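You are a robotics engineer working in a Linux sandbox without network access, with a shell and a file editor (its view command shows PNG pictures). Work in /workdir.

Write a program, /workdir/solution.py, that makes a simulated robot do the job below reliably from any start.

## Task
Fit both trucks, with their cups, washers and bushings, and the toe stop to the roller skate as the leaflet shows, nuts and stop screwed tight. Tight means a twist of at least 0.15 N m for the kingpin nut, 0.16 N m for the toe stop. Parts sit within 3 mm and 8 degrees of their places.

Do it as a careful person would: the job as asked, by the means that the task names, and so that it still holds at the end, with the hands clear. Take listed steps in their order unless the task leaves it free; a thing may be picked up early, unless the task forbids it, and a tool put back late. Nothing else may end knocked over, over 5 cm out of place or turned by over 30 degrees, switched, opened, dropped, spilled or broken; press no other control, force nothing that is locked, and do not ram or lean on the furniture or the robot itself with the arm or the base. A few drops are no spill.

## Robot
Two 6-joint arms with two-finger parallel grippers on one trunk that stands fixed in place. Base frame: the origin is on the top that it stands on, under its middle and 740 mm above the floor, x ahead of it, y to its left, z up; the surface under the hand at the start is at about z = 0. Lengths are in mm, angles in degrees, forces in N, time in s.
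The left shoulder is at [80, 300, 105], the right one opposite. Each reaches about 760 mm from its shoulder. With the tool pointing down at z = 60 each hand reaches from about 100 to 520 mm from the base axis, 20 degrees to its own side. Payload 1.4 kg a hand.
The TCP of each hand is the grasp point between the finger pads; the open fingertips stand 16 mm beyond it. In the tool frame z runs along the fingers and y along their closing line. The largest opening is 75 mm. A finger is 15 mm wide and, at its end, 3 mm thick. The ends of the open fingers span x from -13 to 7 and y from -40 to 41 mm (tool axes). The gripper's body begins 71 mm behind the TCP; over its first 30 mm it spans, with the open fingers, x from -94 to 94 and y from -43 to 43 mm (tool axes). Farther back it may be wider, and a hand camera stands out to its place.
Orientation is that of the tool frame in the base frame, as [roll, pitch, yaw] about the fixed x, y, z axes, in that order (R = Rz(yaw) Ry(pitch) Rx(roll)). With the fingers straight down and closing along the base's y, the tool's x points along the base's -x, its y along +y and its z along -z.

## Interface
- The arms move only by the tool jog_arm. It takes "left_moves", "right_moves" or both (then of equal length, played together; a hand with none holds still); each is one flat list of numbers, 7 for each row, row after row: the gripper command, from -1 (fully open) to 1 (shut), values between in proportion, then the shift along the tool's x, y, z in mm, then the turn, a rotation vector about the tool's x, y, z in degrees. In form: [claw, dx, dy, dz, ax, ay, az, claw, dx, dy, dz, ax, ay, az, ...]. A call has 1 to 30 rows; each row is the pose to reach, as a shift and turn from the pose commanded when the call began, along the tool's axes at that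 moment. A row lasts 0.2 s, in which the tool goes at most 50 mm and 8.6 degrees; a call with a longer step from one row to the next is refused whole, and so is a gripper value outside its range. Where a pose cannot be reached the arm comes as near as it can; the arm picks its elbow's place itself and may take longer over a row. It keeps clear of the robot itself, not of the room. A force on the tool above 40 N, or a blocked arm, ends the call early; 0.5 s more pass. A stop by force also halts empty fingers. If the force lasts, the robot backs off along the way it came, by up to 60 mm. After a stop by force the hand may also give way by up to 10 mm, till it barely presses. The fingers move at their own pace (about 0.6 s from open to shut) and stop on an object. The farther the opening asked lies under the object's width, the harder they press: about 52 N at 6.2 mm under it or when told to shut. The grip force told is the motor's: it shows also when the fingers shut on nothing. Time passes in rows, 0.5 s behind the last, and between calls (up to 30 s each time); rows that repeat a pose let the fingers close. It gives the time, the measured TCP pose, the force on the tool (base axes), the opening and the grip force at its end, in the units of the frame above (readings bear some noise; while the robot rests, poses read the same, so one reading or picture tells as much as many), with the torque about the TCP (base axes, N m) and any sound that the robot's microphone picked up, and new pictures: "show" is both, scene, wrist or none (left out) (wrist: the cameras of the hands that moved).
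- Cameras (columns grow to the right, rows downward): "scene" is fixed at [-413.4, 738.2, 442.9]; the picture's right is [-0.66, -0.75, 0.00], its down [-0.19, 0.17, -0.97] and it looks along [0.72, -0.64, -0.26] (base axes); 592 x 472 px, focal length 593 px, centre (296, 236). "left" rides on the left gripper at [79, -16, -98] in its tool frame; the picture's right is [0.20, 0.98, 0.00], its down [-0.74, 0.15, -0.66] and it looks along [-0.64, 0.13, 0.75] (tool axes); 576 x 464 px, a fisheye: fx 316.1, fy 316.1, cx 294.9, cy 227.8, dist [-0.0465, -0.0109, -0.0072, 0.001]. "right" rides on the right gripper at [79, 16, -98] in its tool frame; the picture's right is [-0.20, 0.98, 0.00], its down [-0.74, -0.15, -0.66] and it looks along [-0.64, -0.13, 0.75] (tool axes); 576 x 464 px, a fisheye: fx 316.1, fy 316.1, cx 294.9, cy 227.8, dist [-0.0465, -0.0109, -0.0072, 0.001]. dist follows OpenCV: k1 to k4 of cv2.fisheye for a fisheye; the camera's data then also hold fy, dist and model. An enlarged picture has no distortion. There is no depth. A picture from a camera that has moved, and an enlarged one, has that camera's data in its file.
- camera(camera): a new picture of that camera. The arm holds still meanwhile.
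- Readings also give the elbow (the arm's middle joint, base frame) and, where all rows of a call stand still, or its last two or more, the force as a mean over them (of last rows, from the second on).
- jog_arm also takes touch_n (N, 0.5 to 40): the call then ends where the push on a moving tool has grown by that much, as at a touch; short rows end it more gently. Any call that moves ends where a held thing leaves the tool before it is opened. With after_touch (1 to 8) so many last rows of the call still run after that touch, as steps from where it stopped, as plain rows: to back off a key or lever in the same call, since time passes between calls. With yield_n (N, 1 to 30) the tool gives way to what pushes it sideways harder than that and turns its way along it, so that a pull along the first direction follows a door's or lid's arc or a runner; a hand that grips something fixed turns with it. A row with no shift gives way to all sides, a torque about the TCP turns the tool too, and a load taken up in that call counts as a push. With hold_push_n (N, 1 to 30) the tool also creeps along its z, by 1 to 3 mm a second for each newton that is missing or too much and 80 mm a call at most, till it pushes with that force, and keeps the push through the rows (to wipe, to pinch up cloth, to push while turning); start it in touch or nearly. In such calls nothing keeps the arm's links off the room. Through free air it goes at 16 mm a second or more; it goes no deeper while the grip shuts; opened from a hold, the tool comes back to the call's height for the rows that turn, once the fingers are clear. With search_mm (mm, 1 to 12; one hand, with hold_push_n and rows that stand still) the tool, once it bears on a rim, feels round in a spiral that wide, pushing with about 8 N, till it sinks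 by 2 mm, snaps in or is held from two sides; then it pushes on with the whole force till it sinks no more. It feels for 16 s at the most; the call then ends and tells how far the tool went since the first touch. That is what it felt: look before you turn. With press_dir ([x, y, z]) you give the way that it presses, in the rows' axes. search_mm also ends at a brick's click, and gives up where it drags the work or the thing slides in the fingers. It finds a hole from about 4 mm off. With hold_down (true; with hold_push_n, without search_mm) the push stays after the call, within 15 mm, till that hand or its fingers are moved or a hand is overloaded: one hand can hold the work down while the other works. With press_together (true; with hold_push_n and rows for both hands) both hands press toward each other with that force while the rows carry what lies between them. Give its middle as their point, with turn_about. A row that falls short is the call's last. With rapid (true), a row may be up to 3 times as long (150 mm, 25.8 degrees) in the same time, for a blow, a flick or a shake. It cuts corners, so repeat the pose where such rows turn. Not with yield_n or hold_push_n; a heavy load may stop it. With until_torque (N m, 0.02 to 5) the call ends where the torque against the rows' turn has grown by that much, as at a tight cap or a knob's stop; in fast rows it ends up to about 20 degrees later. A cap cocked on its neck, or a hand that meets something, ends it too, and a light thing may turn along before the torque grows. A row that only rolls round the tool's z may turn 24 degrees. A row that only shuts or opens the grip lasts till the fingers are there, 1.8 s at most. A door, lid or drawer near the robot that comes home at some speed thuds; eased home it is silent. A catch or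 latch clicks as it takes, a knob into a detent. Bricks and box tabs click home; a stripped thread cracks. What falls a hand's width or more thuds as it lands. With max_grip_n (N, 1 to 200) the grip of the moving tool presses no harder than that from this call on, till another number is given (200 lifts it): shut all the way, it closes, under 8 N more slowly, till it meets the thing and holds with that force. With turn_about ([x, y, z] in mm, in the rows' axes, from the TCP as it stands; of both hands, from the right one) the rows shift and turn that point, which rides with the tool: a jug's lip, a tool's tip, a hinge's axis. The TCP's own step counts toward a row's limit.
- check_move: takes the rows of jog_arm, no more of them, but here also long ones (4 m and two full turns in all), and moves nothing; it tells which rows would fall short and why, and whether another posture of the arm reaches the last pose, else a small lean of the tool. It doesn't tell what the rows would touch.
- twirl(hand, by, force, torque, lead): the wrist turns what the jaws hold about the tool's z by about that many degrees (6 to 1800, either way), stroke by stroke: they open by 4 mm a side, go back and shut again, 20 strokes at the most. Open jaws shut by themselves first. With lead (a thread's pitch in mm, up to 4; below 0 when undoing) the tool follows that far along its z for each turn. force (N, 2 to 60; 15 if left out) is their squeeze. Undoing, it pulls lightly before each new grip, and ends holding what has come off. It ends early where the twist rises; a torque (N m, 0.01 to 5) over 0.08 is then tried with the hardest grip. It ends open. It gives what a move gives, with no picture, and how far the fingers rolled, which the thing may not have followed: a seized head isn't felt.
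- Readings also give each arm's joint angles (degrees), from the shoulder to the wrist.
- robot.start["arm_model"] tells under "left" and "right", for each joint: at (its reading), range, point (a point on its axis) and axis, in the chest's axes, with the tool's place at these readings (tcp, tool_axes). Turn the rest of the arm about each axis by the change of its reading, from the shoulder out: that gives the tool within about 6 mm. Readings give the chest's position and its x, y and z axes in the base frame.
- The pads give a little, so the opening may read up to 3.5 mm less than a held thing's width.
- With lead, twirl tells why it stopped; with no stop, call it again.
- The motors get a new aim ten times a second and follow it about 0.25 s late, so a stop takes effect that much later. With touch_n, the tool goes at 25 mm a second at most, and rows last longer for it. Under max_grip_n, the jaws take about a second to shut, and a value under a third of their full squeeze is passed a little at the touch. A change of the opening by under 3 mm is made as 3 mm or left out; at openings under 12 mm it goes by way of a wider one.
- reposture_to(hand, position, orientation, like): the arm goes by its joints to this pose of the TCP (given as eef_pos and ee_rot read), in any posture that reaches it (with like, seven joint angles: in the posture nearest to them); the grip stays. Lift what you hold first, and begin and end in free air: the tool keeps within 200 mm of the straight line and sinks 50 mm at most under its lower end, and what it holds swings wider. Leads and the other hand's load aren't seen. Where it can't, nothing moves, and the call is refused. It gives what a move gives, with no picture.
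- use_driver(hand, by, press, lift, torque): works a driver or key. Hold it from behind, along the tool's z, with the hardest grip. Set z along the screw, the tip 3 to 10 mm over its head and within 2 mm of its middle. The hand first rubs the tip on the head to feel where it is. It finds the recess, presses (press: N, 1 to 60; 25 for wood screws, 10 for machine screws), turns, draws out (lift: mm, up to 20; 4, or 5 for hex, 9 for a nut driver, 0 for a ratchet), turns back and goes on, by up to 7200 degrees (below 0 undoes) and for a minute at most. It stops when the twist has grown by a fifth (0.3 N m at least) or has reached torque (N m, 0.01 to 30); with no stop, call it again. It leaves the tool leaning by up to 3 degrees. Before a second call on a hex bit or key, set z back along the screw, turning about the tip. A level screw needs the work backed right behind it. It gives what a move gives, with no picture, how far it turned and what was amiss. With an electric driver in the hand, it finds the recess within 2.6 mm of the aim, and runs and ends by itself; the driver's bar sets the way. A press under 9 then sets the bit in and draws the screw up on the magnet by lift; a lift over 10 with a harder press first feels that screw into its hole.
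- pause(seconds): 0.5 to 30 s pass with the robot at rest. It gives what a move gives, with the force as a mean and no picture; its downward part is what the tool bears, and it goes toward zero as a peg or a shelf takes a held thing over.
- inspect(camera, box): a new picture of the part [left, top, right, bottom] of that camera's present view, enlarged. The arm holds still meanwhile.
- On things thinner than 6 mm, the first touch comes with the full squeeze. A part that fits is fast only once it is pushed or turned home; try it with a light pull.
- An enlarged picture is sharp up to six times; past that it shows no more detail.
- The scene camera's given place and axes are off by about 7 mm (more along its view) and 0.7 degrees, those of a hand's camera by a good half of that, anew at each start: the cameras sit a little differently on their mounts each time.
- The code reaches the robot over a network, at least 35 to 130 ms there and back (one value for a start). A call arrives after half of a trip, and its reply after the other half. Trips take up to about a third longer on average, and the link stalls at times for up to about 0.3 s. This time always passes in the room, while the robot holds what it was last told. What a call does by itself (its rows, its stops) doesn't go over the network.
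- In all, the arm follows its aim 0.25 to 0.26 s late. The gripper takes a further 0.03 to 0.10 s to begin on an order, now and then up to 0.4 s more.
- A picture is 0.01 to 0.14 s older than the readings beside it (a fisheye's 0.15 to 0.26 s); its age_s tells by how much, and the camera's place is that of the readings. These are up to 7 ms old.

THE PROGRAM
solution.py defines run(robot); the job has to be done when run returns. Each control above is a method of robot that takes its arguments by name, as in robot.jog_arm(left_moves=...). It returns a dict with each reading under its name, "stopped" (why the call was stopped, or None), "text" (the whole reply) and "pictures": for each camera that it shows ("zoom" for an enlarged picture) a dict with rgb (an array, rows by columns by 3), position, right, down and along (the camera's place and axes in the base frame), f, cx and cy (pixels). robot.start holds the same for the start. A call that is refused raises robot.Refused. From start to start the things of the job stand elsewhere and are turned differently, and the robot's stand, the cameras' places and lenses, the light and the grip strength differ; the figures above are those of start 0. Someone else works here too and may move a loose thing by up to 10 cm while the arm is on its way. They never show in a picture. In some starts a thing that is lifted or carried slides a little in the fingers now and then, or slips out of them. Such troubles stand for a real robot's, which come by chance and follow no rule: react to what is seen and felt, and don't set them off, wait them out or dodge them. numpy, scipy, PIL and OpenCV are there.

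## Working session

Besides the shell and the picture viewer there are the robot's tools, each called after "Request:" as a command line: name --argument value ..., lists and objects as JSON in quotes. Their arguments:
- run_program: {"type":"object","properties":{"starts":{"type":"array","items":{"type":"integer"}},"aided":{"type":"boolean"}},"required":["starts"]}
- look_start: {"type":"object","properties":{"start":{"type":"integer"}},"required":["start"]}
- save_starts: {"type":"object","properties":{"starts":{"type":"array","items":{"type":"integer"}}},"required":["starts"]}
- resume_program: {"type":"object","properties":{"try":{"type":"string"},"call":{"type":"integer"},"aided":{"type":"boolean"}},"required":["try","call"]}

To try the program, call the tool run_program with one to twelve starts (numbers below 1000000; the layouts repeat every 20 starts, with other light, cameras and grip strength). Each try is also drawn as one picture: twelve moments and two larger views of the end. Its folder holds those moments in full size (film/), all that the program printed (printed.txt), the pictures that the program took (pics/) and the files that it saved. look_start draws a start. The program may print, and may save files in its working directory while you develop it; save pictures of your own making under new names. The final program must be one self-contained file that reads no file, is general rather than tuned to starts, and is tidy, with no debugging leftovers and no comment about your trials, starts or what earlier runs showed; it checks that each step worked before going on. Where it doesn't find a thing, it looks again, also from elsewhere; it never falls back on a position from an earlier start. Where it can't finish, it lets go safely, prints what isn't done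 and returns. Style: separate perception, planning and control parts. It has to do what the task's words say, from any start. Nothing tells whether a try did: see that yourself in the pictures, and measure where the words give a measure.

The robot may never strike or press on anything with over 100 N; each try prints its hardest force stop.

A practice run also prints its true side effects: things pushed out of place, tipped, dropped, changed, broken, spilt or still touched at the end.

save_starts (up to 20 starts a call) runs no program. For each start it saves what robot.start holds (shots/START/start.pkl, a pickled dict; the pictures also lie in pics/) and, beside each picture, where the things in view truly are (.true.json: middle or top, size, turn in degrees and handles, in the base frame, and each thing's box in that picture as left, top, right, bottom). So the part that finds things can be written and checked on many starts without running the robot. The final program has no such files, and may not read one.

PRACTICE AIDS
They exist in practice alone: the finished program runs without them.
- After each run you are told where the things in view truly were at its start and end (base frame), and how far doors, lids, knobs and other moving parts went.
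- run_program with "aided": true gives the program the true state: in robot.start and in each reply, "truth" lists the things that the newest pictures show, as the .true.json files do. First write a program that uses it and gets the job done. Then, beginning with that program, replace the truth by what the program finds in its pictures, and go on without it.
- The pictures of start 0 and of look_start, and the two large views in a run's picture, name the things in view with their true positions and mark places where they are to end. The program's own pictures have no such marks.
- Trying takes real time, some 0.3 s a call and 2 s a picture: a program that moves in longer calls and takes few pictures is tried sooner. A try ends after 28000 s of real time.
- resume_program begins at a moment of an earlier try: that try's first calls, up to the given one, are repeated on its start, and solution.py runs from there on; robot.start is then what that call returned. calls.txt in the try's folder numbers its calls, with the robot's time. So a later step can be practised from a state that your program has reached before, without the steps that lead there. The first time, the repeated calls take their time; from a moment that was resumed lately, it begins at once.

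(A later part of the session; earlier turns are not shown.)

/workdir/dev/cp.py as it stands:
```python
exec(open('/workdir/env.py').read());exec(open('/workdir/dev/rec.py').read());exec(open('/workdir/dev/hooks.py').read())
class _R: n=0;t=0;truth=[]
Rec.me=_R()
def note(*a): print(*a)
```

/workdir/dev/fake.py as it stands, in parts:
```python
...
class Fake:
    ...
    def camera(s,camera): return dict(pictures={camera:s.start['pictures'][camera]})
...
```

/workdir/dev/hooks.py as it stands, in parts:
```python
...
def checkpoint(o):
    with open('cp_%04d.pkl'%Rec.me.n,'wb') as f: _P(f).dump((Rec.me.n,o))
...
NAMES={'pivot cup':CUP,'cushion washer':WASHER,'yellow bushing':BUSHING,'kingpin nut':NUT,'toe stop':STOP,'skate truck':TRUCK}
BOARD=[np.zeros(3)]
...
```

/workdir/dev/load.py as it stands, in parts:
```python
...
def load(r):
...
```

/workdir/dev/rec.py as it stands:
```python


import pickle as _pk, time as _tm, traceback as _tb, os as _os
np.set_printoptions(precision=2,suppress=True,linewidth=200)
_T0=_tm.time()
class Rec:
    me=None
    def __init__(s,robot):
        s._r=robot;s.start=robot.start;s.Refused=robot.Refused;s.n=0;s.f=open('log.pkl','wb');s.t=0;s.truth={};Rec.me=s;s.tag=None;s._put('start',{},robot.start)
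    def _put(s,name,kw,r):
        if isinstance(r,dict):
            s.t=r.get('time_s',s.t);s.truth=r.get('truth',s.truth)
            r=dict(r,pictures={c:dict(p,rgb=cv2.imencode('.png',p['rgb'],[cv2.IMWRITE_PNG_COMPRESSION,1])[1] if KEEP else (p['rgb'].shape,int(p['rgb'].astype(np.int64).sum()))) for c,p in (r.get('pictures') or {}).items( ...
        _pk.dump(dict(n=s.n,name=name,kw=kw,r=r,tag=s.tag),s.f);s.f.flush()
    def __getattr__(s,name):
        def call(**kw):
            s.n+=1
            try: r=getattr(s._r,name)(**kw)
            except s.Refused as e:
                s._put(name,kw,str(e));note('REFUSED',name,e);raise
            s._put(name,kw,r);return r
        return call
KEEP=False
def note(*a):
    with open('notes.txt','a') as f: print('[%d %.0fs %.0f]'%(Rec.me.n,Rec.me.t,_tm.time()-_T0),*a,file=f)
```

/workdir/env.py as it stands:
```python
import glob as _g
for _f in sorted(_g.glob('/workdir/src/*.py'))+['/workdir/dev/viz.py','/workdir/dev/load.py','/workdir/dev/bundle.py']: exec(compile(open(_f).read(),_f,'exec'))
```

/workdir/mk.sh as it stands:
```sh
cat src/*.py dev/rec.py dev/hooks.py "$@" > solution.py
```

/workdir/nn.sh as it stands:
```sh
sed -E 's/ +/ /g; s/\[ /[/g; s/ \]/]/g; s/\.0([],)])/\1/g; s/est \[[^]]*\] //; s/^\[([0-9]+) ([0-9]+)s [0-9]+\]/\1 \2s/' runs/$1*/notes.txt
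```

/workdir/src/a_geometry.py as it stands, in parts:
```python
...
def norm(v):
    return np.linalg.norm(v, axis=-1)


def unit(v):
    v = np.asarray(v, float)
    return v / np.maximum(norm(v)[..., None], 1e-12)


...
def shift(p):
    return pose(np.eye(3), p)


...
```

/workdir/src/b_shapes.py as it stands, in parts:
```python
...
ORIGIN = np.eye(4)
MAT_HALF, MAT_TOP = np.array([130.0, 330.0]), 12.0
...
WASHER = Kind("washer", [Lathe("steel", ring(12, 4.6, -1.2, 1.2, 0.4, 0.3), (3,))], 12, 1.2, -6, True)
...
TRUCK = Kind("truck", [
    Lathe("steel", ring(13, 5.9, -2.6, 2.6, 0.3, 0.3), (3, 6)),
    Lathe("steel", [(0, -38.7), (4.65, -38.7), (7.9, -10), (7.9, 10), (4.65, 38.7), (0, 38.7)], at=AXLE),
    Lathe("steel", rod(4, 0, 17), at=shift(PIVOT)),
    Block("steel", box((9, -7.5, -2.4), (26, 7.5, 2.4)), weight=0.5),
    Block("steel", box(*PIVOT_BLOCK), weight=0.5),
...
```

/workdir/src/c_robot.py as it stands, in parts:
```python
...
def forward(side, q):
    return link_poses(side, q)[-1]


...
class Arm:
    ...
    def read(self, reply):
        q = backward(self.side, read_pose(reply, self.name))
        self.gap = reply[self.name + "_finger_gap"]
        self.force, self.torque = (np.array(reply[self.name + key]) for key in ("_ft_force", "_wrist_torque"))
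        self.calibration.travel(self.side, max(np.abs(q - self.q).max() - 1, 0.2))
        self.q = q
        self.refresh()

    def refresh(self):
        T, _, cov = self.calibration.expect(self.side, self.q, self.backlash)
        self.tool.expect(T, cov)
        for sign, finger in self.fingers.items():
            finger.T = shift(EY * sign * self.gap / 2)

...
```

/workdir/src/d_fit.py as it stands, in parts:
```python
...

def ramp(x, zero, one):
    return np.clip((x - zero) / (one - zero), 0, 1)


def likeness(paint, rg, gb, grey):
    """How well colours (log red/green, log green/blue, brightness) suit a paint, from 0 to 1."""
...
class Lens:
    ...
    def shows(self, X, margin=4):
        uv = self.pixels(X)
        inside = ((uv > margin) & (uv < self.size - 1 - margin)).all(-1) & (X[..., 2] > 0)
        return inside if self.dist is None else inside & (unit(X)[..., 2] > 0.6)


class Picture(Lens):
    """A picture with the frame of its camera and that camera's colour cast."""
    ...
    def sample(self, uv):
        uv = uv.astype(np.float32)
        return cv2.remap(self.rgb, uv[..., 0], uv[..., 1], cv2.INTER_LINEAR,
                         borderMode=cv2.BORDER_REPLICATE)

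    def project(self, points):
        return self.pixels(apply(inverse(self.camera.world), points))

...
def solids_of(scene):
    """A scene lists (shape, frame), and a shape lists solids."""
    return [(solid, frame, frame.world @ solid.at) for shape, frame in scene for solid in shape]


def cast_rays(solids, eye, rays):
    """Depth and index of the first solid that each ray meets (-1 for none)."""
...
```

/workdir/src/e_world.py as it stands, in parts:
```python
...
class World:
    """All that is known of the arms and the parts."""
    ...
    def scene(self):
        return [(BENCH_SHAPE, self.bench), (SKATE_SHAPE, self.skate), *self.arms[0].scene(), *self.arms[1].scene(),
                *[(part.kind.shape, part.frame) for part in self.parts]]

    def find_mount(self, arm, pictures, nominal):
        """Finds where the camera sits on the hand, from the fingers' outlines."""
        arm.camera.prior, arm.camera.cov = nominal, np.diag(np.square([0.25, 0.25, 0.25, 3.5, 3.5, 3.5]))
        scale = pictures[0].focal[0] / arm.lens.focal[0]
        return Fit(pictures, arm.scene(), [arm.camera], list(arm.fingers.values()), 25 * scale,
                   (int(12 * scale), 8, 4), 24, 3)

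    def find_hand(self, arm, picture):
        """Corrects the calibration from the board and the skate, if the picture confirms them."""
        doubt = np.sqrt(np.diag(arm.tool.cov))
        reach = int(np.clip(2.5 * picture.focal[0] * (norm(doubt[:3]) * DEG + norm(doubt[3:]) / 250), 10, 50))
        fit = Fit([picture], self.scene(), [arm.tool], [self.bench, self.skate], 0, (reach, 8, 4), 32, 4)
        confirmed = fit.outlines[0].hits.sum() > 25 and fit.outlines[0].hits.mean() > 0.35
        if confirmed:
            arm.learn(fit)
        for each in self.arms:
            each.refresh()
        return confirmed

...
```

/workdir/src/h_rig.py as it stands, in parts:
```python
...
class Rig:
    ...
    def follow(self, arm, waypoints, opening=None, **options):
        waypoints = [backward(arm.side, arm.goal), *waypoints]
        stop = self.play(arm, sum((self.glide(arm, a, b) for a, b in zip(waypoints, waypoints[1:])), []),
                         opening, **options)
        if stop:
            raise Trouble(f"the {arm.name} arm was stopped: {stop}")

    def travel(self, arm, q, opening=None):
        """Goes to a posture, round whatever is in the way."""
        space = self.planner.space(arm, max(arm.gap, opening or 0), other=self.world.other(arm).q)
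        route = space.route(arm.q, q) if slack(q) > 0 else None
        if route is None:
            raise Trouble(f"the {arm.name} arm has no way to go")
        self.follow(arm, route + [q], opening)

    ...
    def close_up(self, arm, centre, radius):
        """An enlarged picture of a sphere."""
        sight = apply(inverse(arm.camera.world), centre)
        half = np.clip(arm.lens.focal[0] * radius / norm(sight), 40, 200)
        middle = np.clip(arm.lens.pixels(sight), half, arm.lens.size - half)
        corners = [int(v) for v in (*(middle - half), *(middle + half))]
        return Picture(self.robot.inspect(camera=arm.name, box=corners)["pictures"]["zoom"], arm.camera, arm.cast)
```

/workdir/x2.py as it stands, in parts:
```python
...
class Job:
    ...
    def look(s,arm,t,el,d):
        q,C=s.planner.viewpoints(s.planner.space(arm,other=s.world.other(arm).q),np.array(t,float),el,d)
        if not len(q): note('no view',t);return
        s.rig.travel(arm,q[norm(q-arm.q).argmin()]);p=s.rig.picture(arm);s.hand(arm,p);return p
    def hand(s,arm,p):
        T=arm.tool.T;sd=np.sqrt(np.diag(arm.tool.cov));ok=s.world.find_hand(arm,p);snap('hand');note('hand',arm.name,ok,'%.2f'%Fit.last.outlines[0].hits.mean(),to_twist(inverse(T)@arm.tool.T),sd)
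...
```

```bash
cd /workdir; sh nn.sh 011 | grep -vE "settle| hand |  part |seen|truth" | cut -c1-190; grep -E "push|fast 15|step" runs/011_start2/notes.txt | sed -n '1,2p;$p' | cut -c1-20; python3 - <<'E'
exec(open('/workdir/dev/cp.py').read())
for e in load(11)[1:]:
    x=[l for l in e['r']['text'].split('\n') if not l.startswith(('left','right','chest','time_s'))]
    if e['name']=='jog_arm' and x:print(e['n'],x)
E
```

```text
361 649s push F [-1. -2. 2.] M [0.1 0.01 -0.01] g 20.2 p [-0.3 -0.5 7.6] a 0 (254, -6)
362 652s first F [-2. 1. -2.] M [0.08 0.03 0.02] g 19.4 p [-0.9 -0.5 6.9] a 108 (253, -116)
363 657s fast 0 h7.2 F [-2. -0. 1.] M [0.1 -0.06 0.05] g 20.5 p [-0.8 -1.2 6.3] a 108 (253, 138)
364 661s fast 1 h6.8 F [-2. -0. 0.] M [-0.14 -0.04 0.05] g 20.9 p [-0.7 -1. 5.3] a 108 (253, 34)
365 665s fast 2 h6.5 F [0. 0. -0.] M [-0.13 0.05 0.03] g 19.4 p [-0.9 -1.5 5.2] a 108 (252, -73)
366 670s fast 3 h6.1 F [-0. -2. -0.] M [0.1 0.17 0.07] g 20.9 p [-0.6 -0.9 5.] a 108 (252, 179)
367 674s fast 4 h5.7 F [-2. -0. -0.] M [0.04 0. 0.04] g 20.5 p [-0.8 -1.3 3.8] a 108 (252, 74)
368 679s fast 5 h5.3 F [-2. -1. 0.] M [0.08 0.04 0.05] g 19.4 p [-0.8 -1.5 3.9] a 108 (251, -30)
369 683s fast 6 h5.0 F [-2. 1. 0.] M [-0.05 0.16 0.06] g 20.5 p [-0.8 -1.1 3.4] a 108 (251, -134)
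370 687s fast 7 h4.6 F [-2. 0. 0.] M [-0.05 0.02 0.03] g 20.9 p [-0.7 -0.7 2.9] a 108 (250, 123)
371 691s fast 8 h4.2 F [-2. -2. -0.] M [-0.02 -0.02 0.01] g 19.4 p [-0.7 -1.4 2.5] a 108 (250, 18)
372 696s fast 9 h3.8 F [-2. 0. 1.] M [-0.09 -0.02 0.06] g 20.5 p [-0.7 -1.3 2.7] a 108 (250, -88)
373 700s fast 10 h3.5 F [-1. 0. 0.] M [0.14 0.07 0.05] g 20.5 p [-0.5 -0.6 2.3] a 108 (249, 165)
374 704s fast 11 h3.1 F [-2. -0. -0.] M [-0.14 -0.02 0.08] g 19.4 p [-0.8 -1.5 2.4] a 108 (249, 59)
375 708s fast 12 h2.7 F [-2. 0. 1.] M [-0.09 0.12 0.04] g 20.9 p [-0.8 -1.3 1.9] a 108 (249, -46)
376 712s fast 13 h2.3 F [-2. 0. -0.] M [-0.06 -0.05 0.05] g 20.2 p [-0.7 -1.2 1.6] a 108 (248, -154)
377 717s fast 14 h2.0 F [-1. 0. 1.] M [-0.09 0.14 0.06] g 19.4 p [-0.8 -1.3 1.6] a 108 (248, 105)
378 721s fast 15 h1.6 F [-3. -1. 0.] M [-0.06 -0.07 0.05] g 20.5 p [-0.5 -0.7 0.4] a 108 (248, 3)
380 727s slow F [-1. -0. 1.] M [0.04 0.07 0.05] g 20.2 p [-0.9 -1.1 0.1] a 108 (247, -109)
382 734s slow F [-2. -0. 0.] M [0.01 0.14 0.04] g 19.4 p [-0.9 -1.1 -0.1] a 108 (247, 150)
384 740s slow F [-2. 1. 0.] M [-0.07 -0.09 0.12] g 20.9 p [-0.9 -0.7 -0.] a 108 (246, 41)
386 746s slow stopped in row 7 (left hand): the torque grew by the amount asked; the commanded pose is now the measured one F [-1. 2. 0.] M [-0.06 0. -0.02] g 19.4 p [0.5 -2.4 0.8] a 37 (246
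388 749s step F [0. -3. 2.] M [-0.05 0.08 0.38] g 20.2 p [1.7 -0.5 -0.1] a 10 (246, -12)
389 750s step F [2. -2. 0.] M [0. 0.05 0.29] g 20.5 p [2. -1.1 -0.2] a 22 (246, -19)
390 751s step F [-1. -2. 2.] M [-0.08 0.04 0.22] g 20.9 p [2.4 -1.7 -0.2] a 34 (246, -20)
391 752s step F [1. -1. 2.] M [-0.04 0.19 -0.06] g 19.8 p [0.9 -1.6 -0.2] a 47 (246, -20)
392 754s step F [-3. -2. -3.] M [0.07 -0.29 0.36] g 19.4 p [0.2 -1.4 -0.4] a 58 (246, -21)
393 754s step F [-3. -1. -2.] M [0.12 -0.08 0.38] g 20.5 p [-0.5 -0.3 -0.3] a 70 (246, -24)
394 756s step F [-2. -1. -1.] M [0.03 0.08 0.29] g 20.9 p [-1.3 1.3 -0.2] a 83 (246, -25)
395 757s step F [-3. -0. -4.] M [0.06 -0.24 -0.01] g 20.2 p [-1.3 0.3 -0.3] a 95 (246, -25)
396 758s step F [0. 0. 2.] M [0.06 0.11 0.27] g 19.4 p [-0.4 1.4 0.1] a 106 (246, -25)
398 760s PICK toe stop right cost 4.5 [-107. -52. 31.] lean 53 52 [73.22 15.15 111.95 54.25 143.63 86.55]
406 788s down [-0.36 -0.06 -0.22] [0.1 -0.7 0.4]
407 790s gap 36.7 [-0.64 -1.15 -2.52]
408 792s gap 36.7
408 792s PLACE 3.6731019342052615
426 822s push F [1. -1. 2.] M [-0.06 0.1 0.03] g 36.7 p [0.1 0.1 4.9] a 0 (237, 162)
428 830s first F [-2. -2. 0.] M [-0.24 -0.12 0.08] g 36.7 p [0.5 -0.5 4.5] a 108 (237, 54)
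429 834s fast 0 h4.6 F [1. -0. -1.] M [-0.03 0.01 0.04] g 37.1 p [-0.7 0.6 2.] a 108 (236, -54)
430 840s fast 1 h4.2 F [-1. 2. 1.] M [-0.02 -0.07 -0.02] g 37.1 p [-0.5 -0.5 1.6] a 109 (236, -162)
431 844s fast 2 h3.9 F [0. -2. -2.] M [0. 0. 0.06] g 37.1 p [-1. 0.8 0.8] a 108 (236, 90)
432 849s fast 3 h3.5 F [-0. -2. -2.] M [0.04 -0.04 0.08] g 37.1 p [-1.2 1. 0.7] a 108 (235, -17)
433 854s fast 4 h3.1 F [0. -2. -1.] M [-0.02 0.12 0.08] g 37.1 p [-1.1 0.8 -0.1] a 108 (235, -125)
434 858s fast 5 h2.8 F [-1. -1. -2.] M [-0.02 -0.01 0.08] g 37.1 p [-1.2 0.8 -0.1] a 108 (234, 127)
435 863s fast 6 h2.4 F [-1. -2. -1.] M [-0.07 0.05 0.03] g 37.1 p [0.3 -0.7 -0.3] a 108 (234, 19)
436 868s fast 7 h2.0 F [-1. -2. -1.] M [0.03 -0.07 0.1] g 37.1 p [-0.8 0.9 -1.2] a 108 (234, -89)
438 874s slow F [-1. -2. 0.] M [-0.08 0.03 0.08] g 36.7 p [-0.5 -0.2 -0.8] a 108 (233, 163)
440 881s slow F [-0. 3. 3.] M [-0.02 0. 0.03] g 37.1 p [-0.4 -0.1 -1.2] a 108 (233, 56)
442 888s slow F [-1. -4. -1.] M [-0.08 -0.03 0.05] g 36.7 p [-0.3 -0.6 -1.6] a 108 (233, -51)
444 895s slow F [-1. -2. -1.] M [-0.02 -0.08 0.07] g 36.7 p [-0.1 -0.3 -1.8] a 108 (232, -159)
446 900s slow stopped in row 6 (right hand): the torque grew by the amount asked; the commanded pose is now the measured one F [0. -1. 0.] M [0.02 -0.02 -0.19] g 36.7 p [-0.5 0.2 -2.4] a 29 
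448 904s step F [3. 0. 1.] M [-0.04 0.21 0.51] g 36.4 p [0.3 0.5 0.2] a 10 (232, 162)
449 905s step F [-1. -2. -0.] M [0.08 0.01 0.69] g 36.4 p [1.9 3.9 -0.5] a 21 (232, 162)
450 906s step F [5. 1. 2.] M [-0.04 0.22 0.76] g 36.4 p [4.1 5.8 0.3] a 33 (232, 162)
[361 649s 8] push  F
[378 721s 335] fast 
[450 906s 883]  step
386 ['stopped in row 7 (left hand): the torque grew by the amount asked; the commanded pose is now the measured one']
446 ['stopped in row 6 (right hand): the torque grew by the amount asked; the commanded pose is now the measured one']
```

```bash
cd /workdir && cat > t2.py <<'E'
exec(open('/workdir/dev/cp.py').read())
st=pickle.load(open('shots/2/start.pkl','rb'));w=World(st);a=w.arms[0]
for q in ([-10,0,95,75,90,0],[0,-25,100,85,90,0],[0,-30,105,85,80,0],[0,-30,110,84,75,-20],[0,-30,110,84,75,20],[0,-35,120,82,80,0],[-10,-35,115,82,70,-20]):
    T=forward(1,q);C=T@a.camera.T;print(q,T[:3,3],C[:3,3],C[:3,2],T[:3,2])
import collections
for n in range(20):
    T={}
    for f in glob.glob('shots/%d/pics/*.true.json'%n):
        j=json.load(open(f))
        for t in (j if isinstance(j,list) else j['things']):T[tuple(t['centre'])]=t
    B=[t['centre'] for t in T.values() if 'board' in t['name']]
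    if B:
        B=np.r_[B[0][:2],0];print(n,*['%s%s/%d'%(t['name'].split()[-1][:3],tuple((t['centre']-B).astype(int).tolist()),t['tilt']) for t in sorted(T.values(),key=lambda t:t['name']) if t['name'] in NAMES and ('washer' not in t['name'] and 'bush' not in t['name'])],sep=' ')
E
python3 t2.py | sed 's/, /,/g'
```

```text
[-10,0,95,75,90,0] [323.62 346.48 163.28] [233.83 313.48 245.47] [ 0.73  0.26 -0.63] [ 0.17  0.03 -0.98]
[0,-25,100,85,90,0] [230.38 300.   224.92] [123.37 283.09 289.51] [ 0.86  0.13 -0.49] [ 0.34  0.   -0.94]
[0,-30,105,85,80,0] [209.08 271.13 216.66] [101.58 271.37 282.62] [ 0.87 -0.   -0.5 ] [ 0.34 -0.17 -0.93]
[0,-30,110,84,75,-20] [204.85 271.51 194.72] [103.3  307.26 260.42] [ 0.82 -0.29 -0.5 ] [ 0.27 -0.26 -0.93]
[0,-30,110,84,75,20] [202.7  242.44 202.21] [108.44 226.35 284.45] [ 0.76  0.14 -0.63] [ 0.27 -0.26 -0.93]
[0,-35,120,82,80,0] [178.02 271.13 160.95] [ 79.36 271.37 239.52] [ 0.8 -0.  -0.6] [ 0.22 -0.17 -0.96]
[-10,-35,115,82,70,-20] [198.25 281.   186.36] [ 89.53 306.06 245.18] [ 0.88 -0.2  -0.44] [ 0.35 -0.29 -0.89]
```

```bash
cd /workdir && cat >> dev/hooks.py <<'E'
BOARDS=np.array([(318,18),(318,-82),(368,18),(368,-32),(368,68),(368,18),(368,-32),(318,118),(318,18),(368,68),(368,-82),(318,18),(368,-32),(368,-32),(368,-82),(318,-32),(318,18),(318,18),(318,-82),(268,-32)])
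def true_board():
    for t in Rec.me.truth:
        if t['name']=='skate kit board': BOARD[0]=np.r_[t['centre'][:2],0.]
    return BOARD[0]
E
python3 - <<'E'
s=open('/workdir/src/e_world.py').read()
s=s.replace('''    def find_hand(self''','''    def ground_colours(self, picture, points, scene):
        """The colours at a grid of points, and which of the points the picture shows."""
        C = picture.camera.world
        sight = points - C[:3, 3]
        seen = picture.shows(sight @ C[:3, :3]) & (norm(sight) < 520)
        seen[seen] = cast_rays(solids_of(scene), C[:3, 3], unit(sight[seen]))[0] > norm(sight[seen]) - 1
        return picture.colours(picture.sample(picture.project(points))), seen

    def find_board(self, pictures):
        """Places the robot roughly, from where the mat meets the table; gives the length of edge that shows."""
        self.calibration.origin, cell, band = ORIGIN, 5, 30
        grid = np.stack(np.meshgrid(np.arange(-100, 800, cell), np.arange(-800, 800, cell), MAT_TOP), -1)[:, :, 0]
        evidence = np.zeros(grid.shape[:2])
        for arm, picture in pictures.items():
            arm.refresh()
            colours, seen = self.ground_colours(picture, grid, arm.scene())
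            wood = likeness("wood", *colours)
            evidence += seen * (0.5 * (1 - wood + likeness("mat", *colours)) - wood)

        def total(grown):
            size = 2 * ((MAT_HALF + grown) // cell).astype(int) + 1
            return cv2.boxFilter(evidence, -1, size.tolist(), normalize=False, borderType=cv2.BORDER_CONSTANT)

        contrast = 2 * total(0) - total(-band) - total(band)
        best = np.unravel_index((contrast + 0.3 * total(0)).argmax(), contrast.shape)
        self.calibration.origin = shift(grid[best] * (-1, -1, 0))
        for arm in self.arms:
            arm.refresh()
        return contrast[best] * cell ** 2 / (2 * band)

    def find_cast(self, arm, picture):
        """Corrects the camera's colour cast from the mat."""
        grid = np.stack(np.meshgrid(*[np.arange(20 - half, half - 15, 8) for half in MAT_HALF], MAT_TOP), -1)[:, :, 0]
        (rg, gb, _), seen = self.ground_colours(picture, grid, self.scene())
        if seen.sum() > 150:
            arm.cast += np.median([rg[seen], gb[seen]], axis=1) - MAT_COLOUR

    def find_hand(self''')
open('/workdir/src/e_world.py','w').write(s)
s=open('/workdir/src/d_fit.py').read()
s=s.replace('''def ramp(x''','''MAT_COLOUR = (-0.055, 0.115)


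def ramp(x''')
open('/workdir/src/d_fit.py','w').write(s)
E
cat > x4.py <<'E'
OVER=np.array([0,-30,110,84,85,0.])
def run(robot):
    robot=Rec(robot)
    try:
        note('wall',_tm.time(),_os.getpid());s=Job(robot);w=s.world;rig=s.rig
        for a in w.arms:
            a.nominal=a.camera.T;w.find_mount(a,[Picture(robot.start['pictures'][a.name],a.camera)],a.nominal);rig.follow(a,[OVER])
        pics={a:rig.picture(a) for a in w.arms};note('edge',w.find_board(pics),-w.calibration.origin[:3,3],true_board())
        for a in w.arms:
            s.hand(a,pics[a]);w.find_cast(a,pics[a]);note('cast',a.cast)
        done=[]
        for a in w.arms:
            g=a.side
            for t,el,d in (((-100,300*g,12),(65,88),(220,270)),((70,320*g,12),(50,80),(220,270)),((-130,90*g,12),(55,85),(220,280))):
                if s.look(a,t,el,d) is None: continue
                checkpoint(w)
                for x in list(Rec.me.truth):
                    k=NAMES.get(x['name']);c=x['centre']-true_board()
                    if k and norm((c-t)[:2])<135 and all(norm(c-p)>5 for p in done) and (k is not WASHER or c[1]>280):
                        done.append(c);robot.tag=x;rig.close_up(a,c,95 if k is TRUCK else 40);robot.tag=None
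            rig.travel(a,OVER)
        note('wall',_tm.time(),len(done))
    except Exception: note(_tb.format_exc())
E
sh mk.sh x2.py x4.py; python3 dev/fake.py 2; cat /tmp/fake/notes.txt | cut -c1-150
```

```text
[0 0s 0] wall 1798962764.6299965 3178
[4 4s 1] edge 714.5260431795672 [305.  25.  -0.] [0. 0. 0.]
[4 4s 1] hand left False 0.17 [0. 0. 0. 0. 0. 0.] [ 2.16  2.6   3.74 23.25 21.48  8.2 ]
[4 4s 1] cast [0.02 0.01]
[4 4s 1] hand right False 0.26 [0. 0. 0. 0. 0. 0.] [ 2.16  2.6   3.74 23.94 21.49  8.35]
[4 4s 1] cast [0.02 0.03]
[6 5s 1] hand left False 0.24 [0. 0. 0. 0. 0. 0.] [ 2.11  2.59  3.77 24.35 21.51  7.18]
[8 7s 1] hand left False 0.04 [0. 0. 0. 0. 0. 0.] [ 2.21  2.61  3.72 24.73 21.93 10.43]
[10 9s 1] hand left False 0.02 [0. 0. 0. 0. 0. 0.] [ 2.15  2.49  3.82 22.63 19.58 11.24]
[13 12s 2] hand right False 0.09 [0. 0. 0. 0. 0. 0.] [ 2.08  2.6   3.78 24.33 21.31  6.44]
[15 14s 2] hand right False 0.31 [0. 0. 0. 0. 0. 0.] [ 2.22  2.63  3.7  23.69 21.68 10.73]
[17 16s 2] hand right False 0.03 [0. 0. 0. 0. 0. 0.] [ 2.24  2.46  3.81 21.53 19.92 12.49]
[18 18s 2] wall 1798962766.5764883 0
```

```bash
cd /workdir && sed -i "s/s.truth=r.get('truth',s.truth)/s.truth=r.get('truth',s.truth);true_board()/" dev/rec.py && sh mk.sh x2.py x4.py; python3 dev/fake.py 2; tail -1 /tmp/fake/notes.txt
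```

```text
[18 18s 2] wall 1798962774.8111682 0
```

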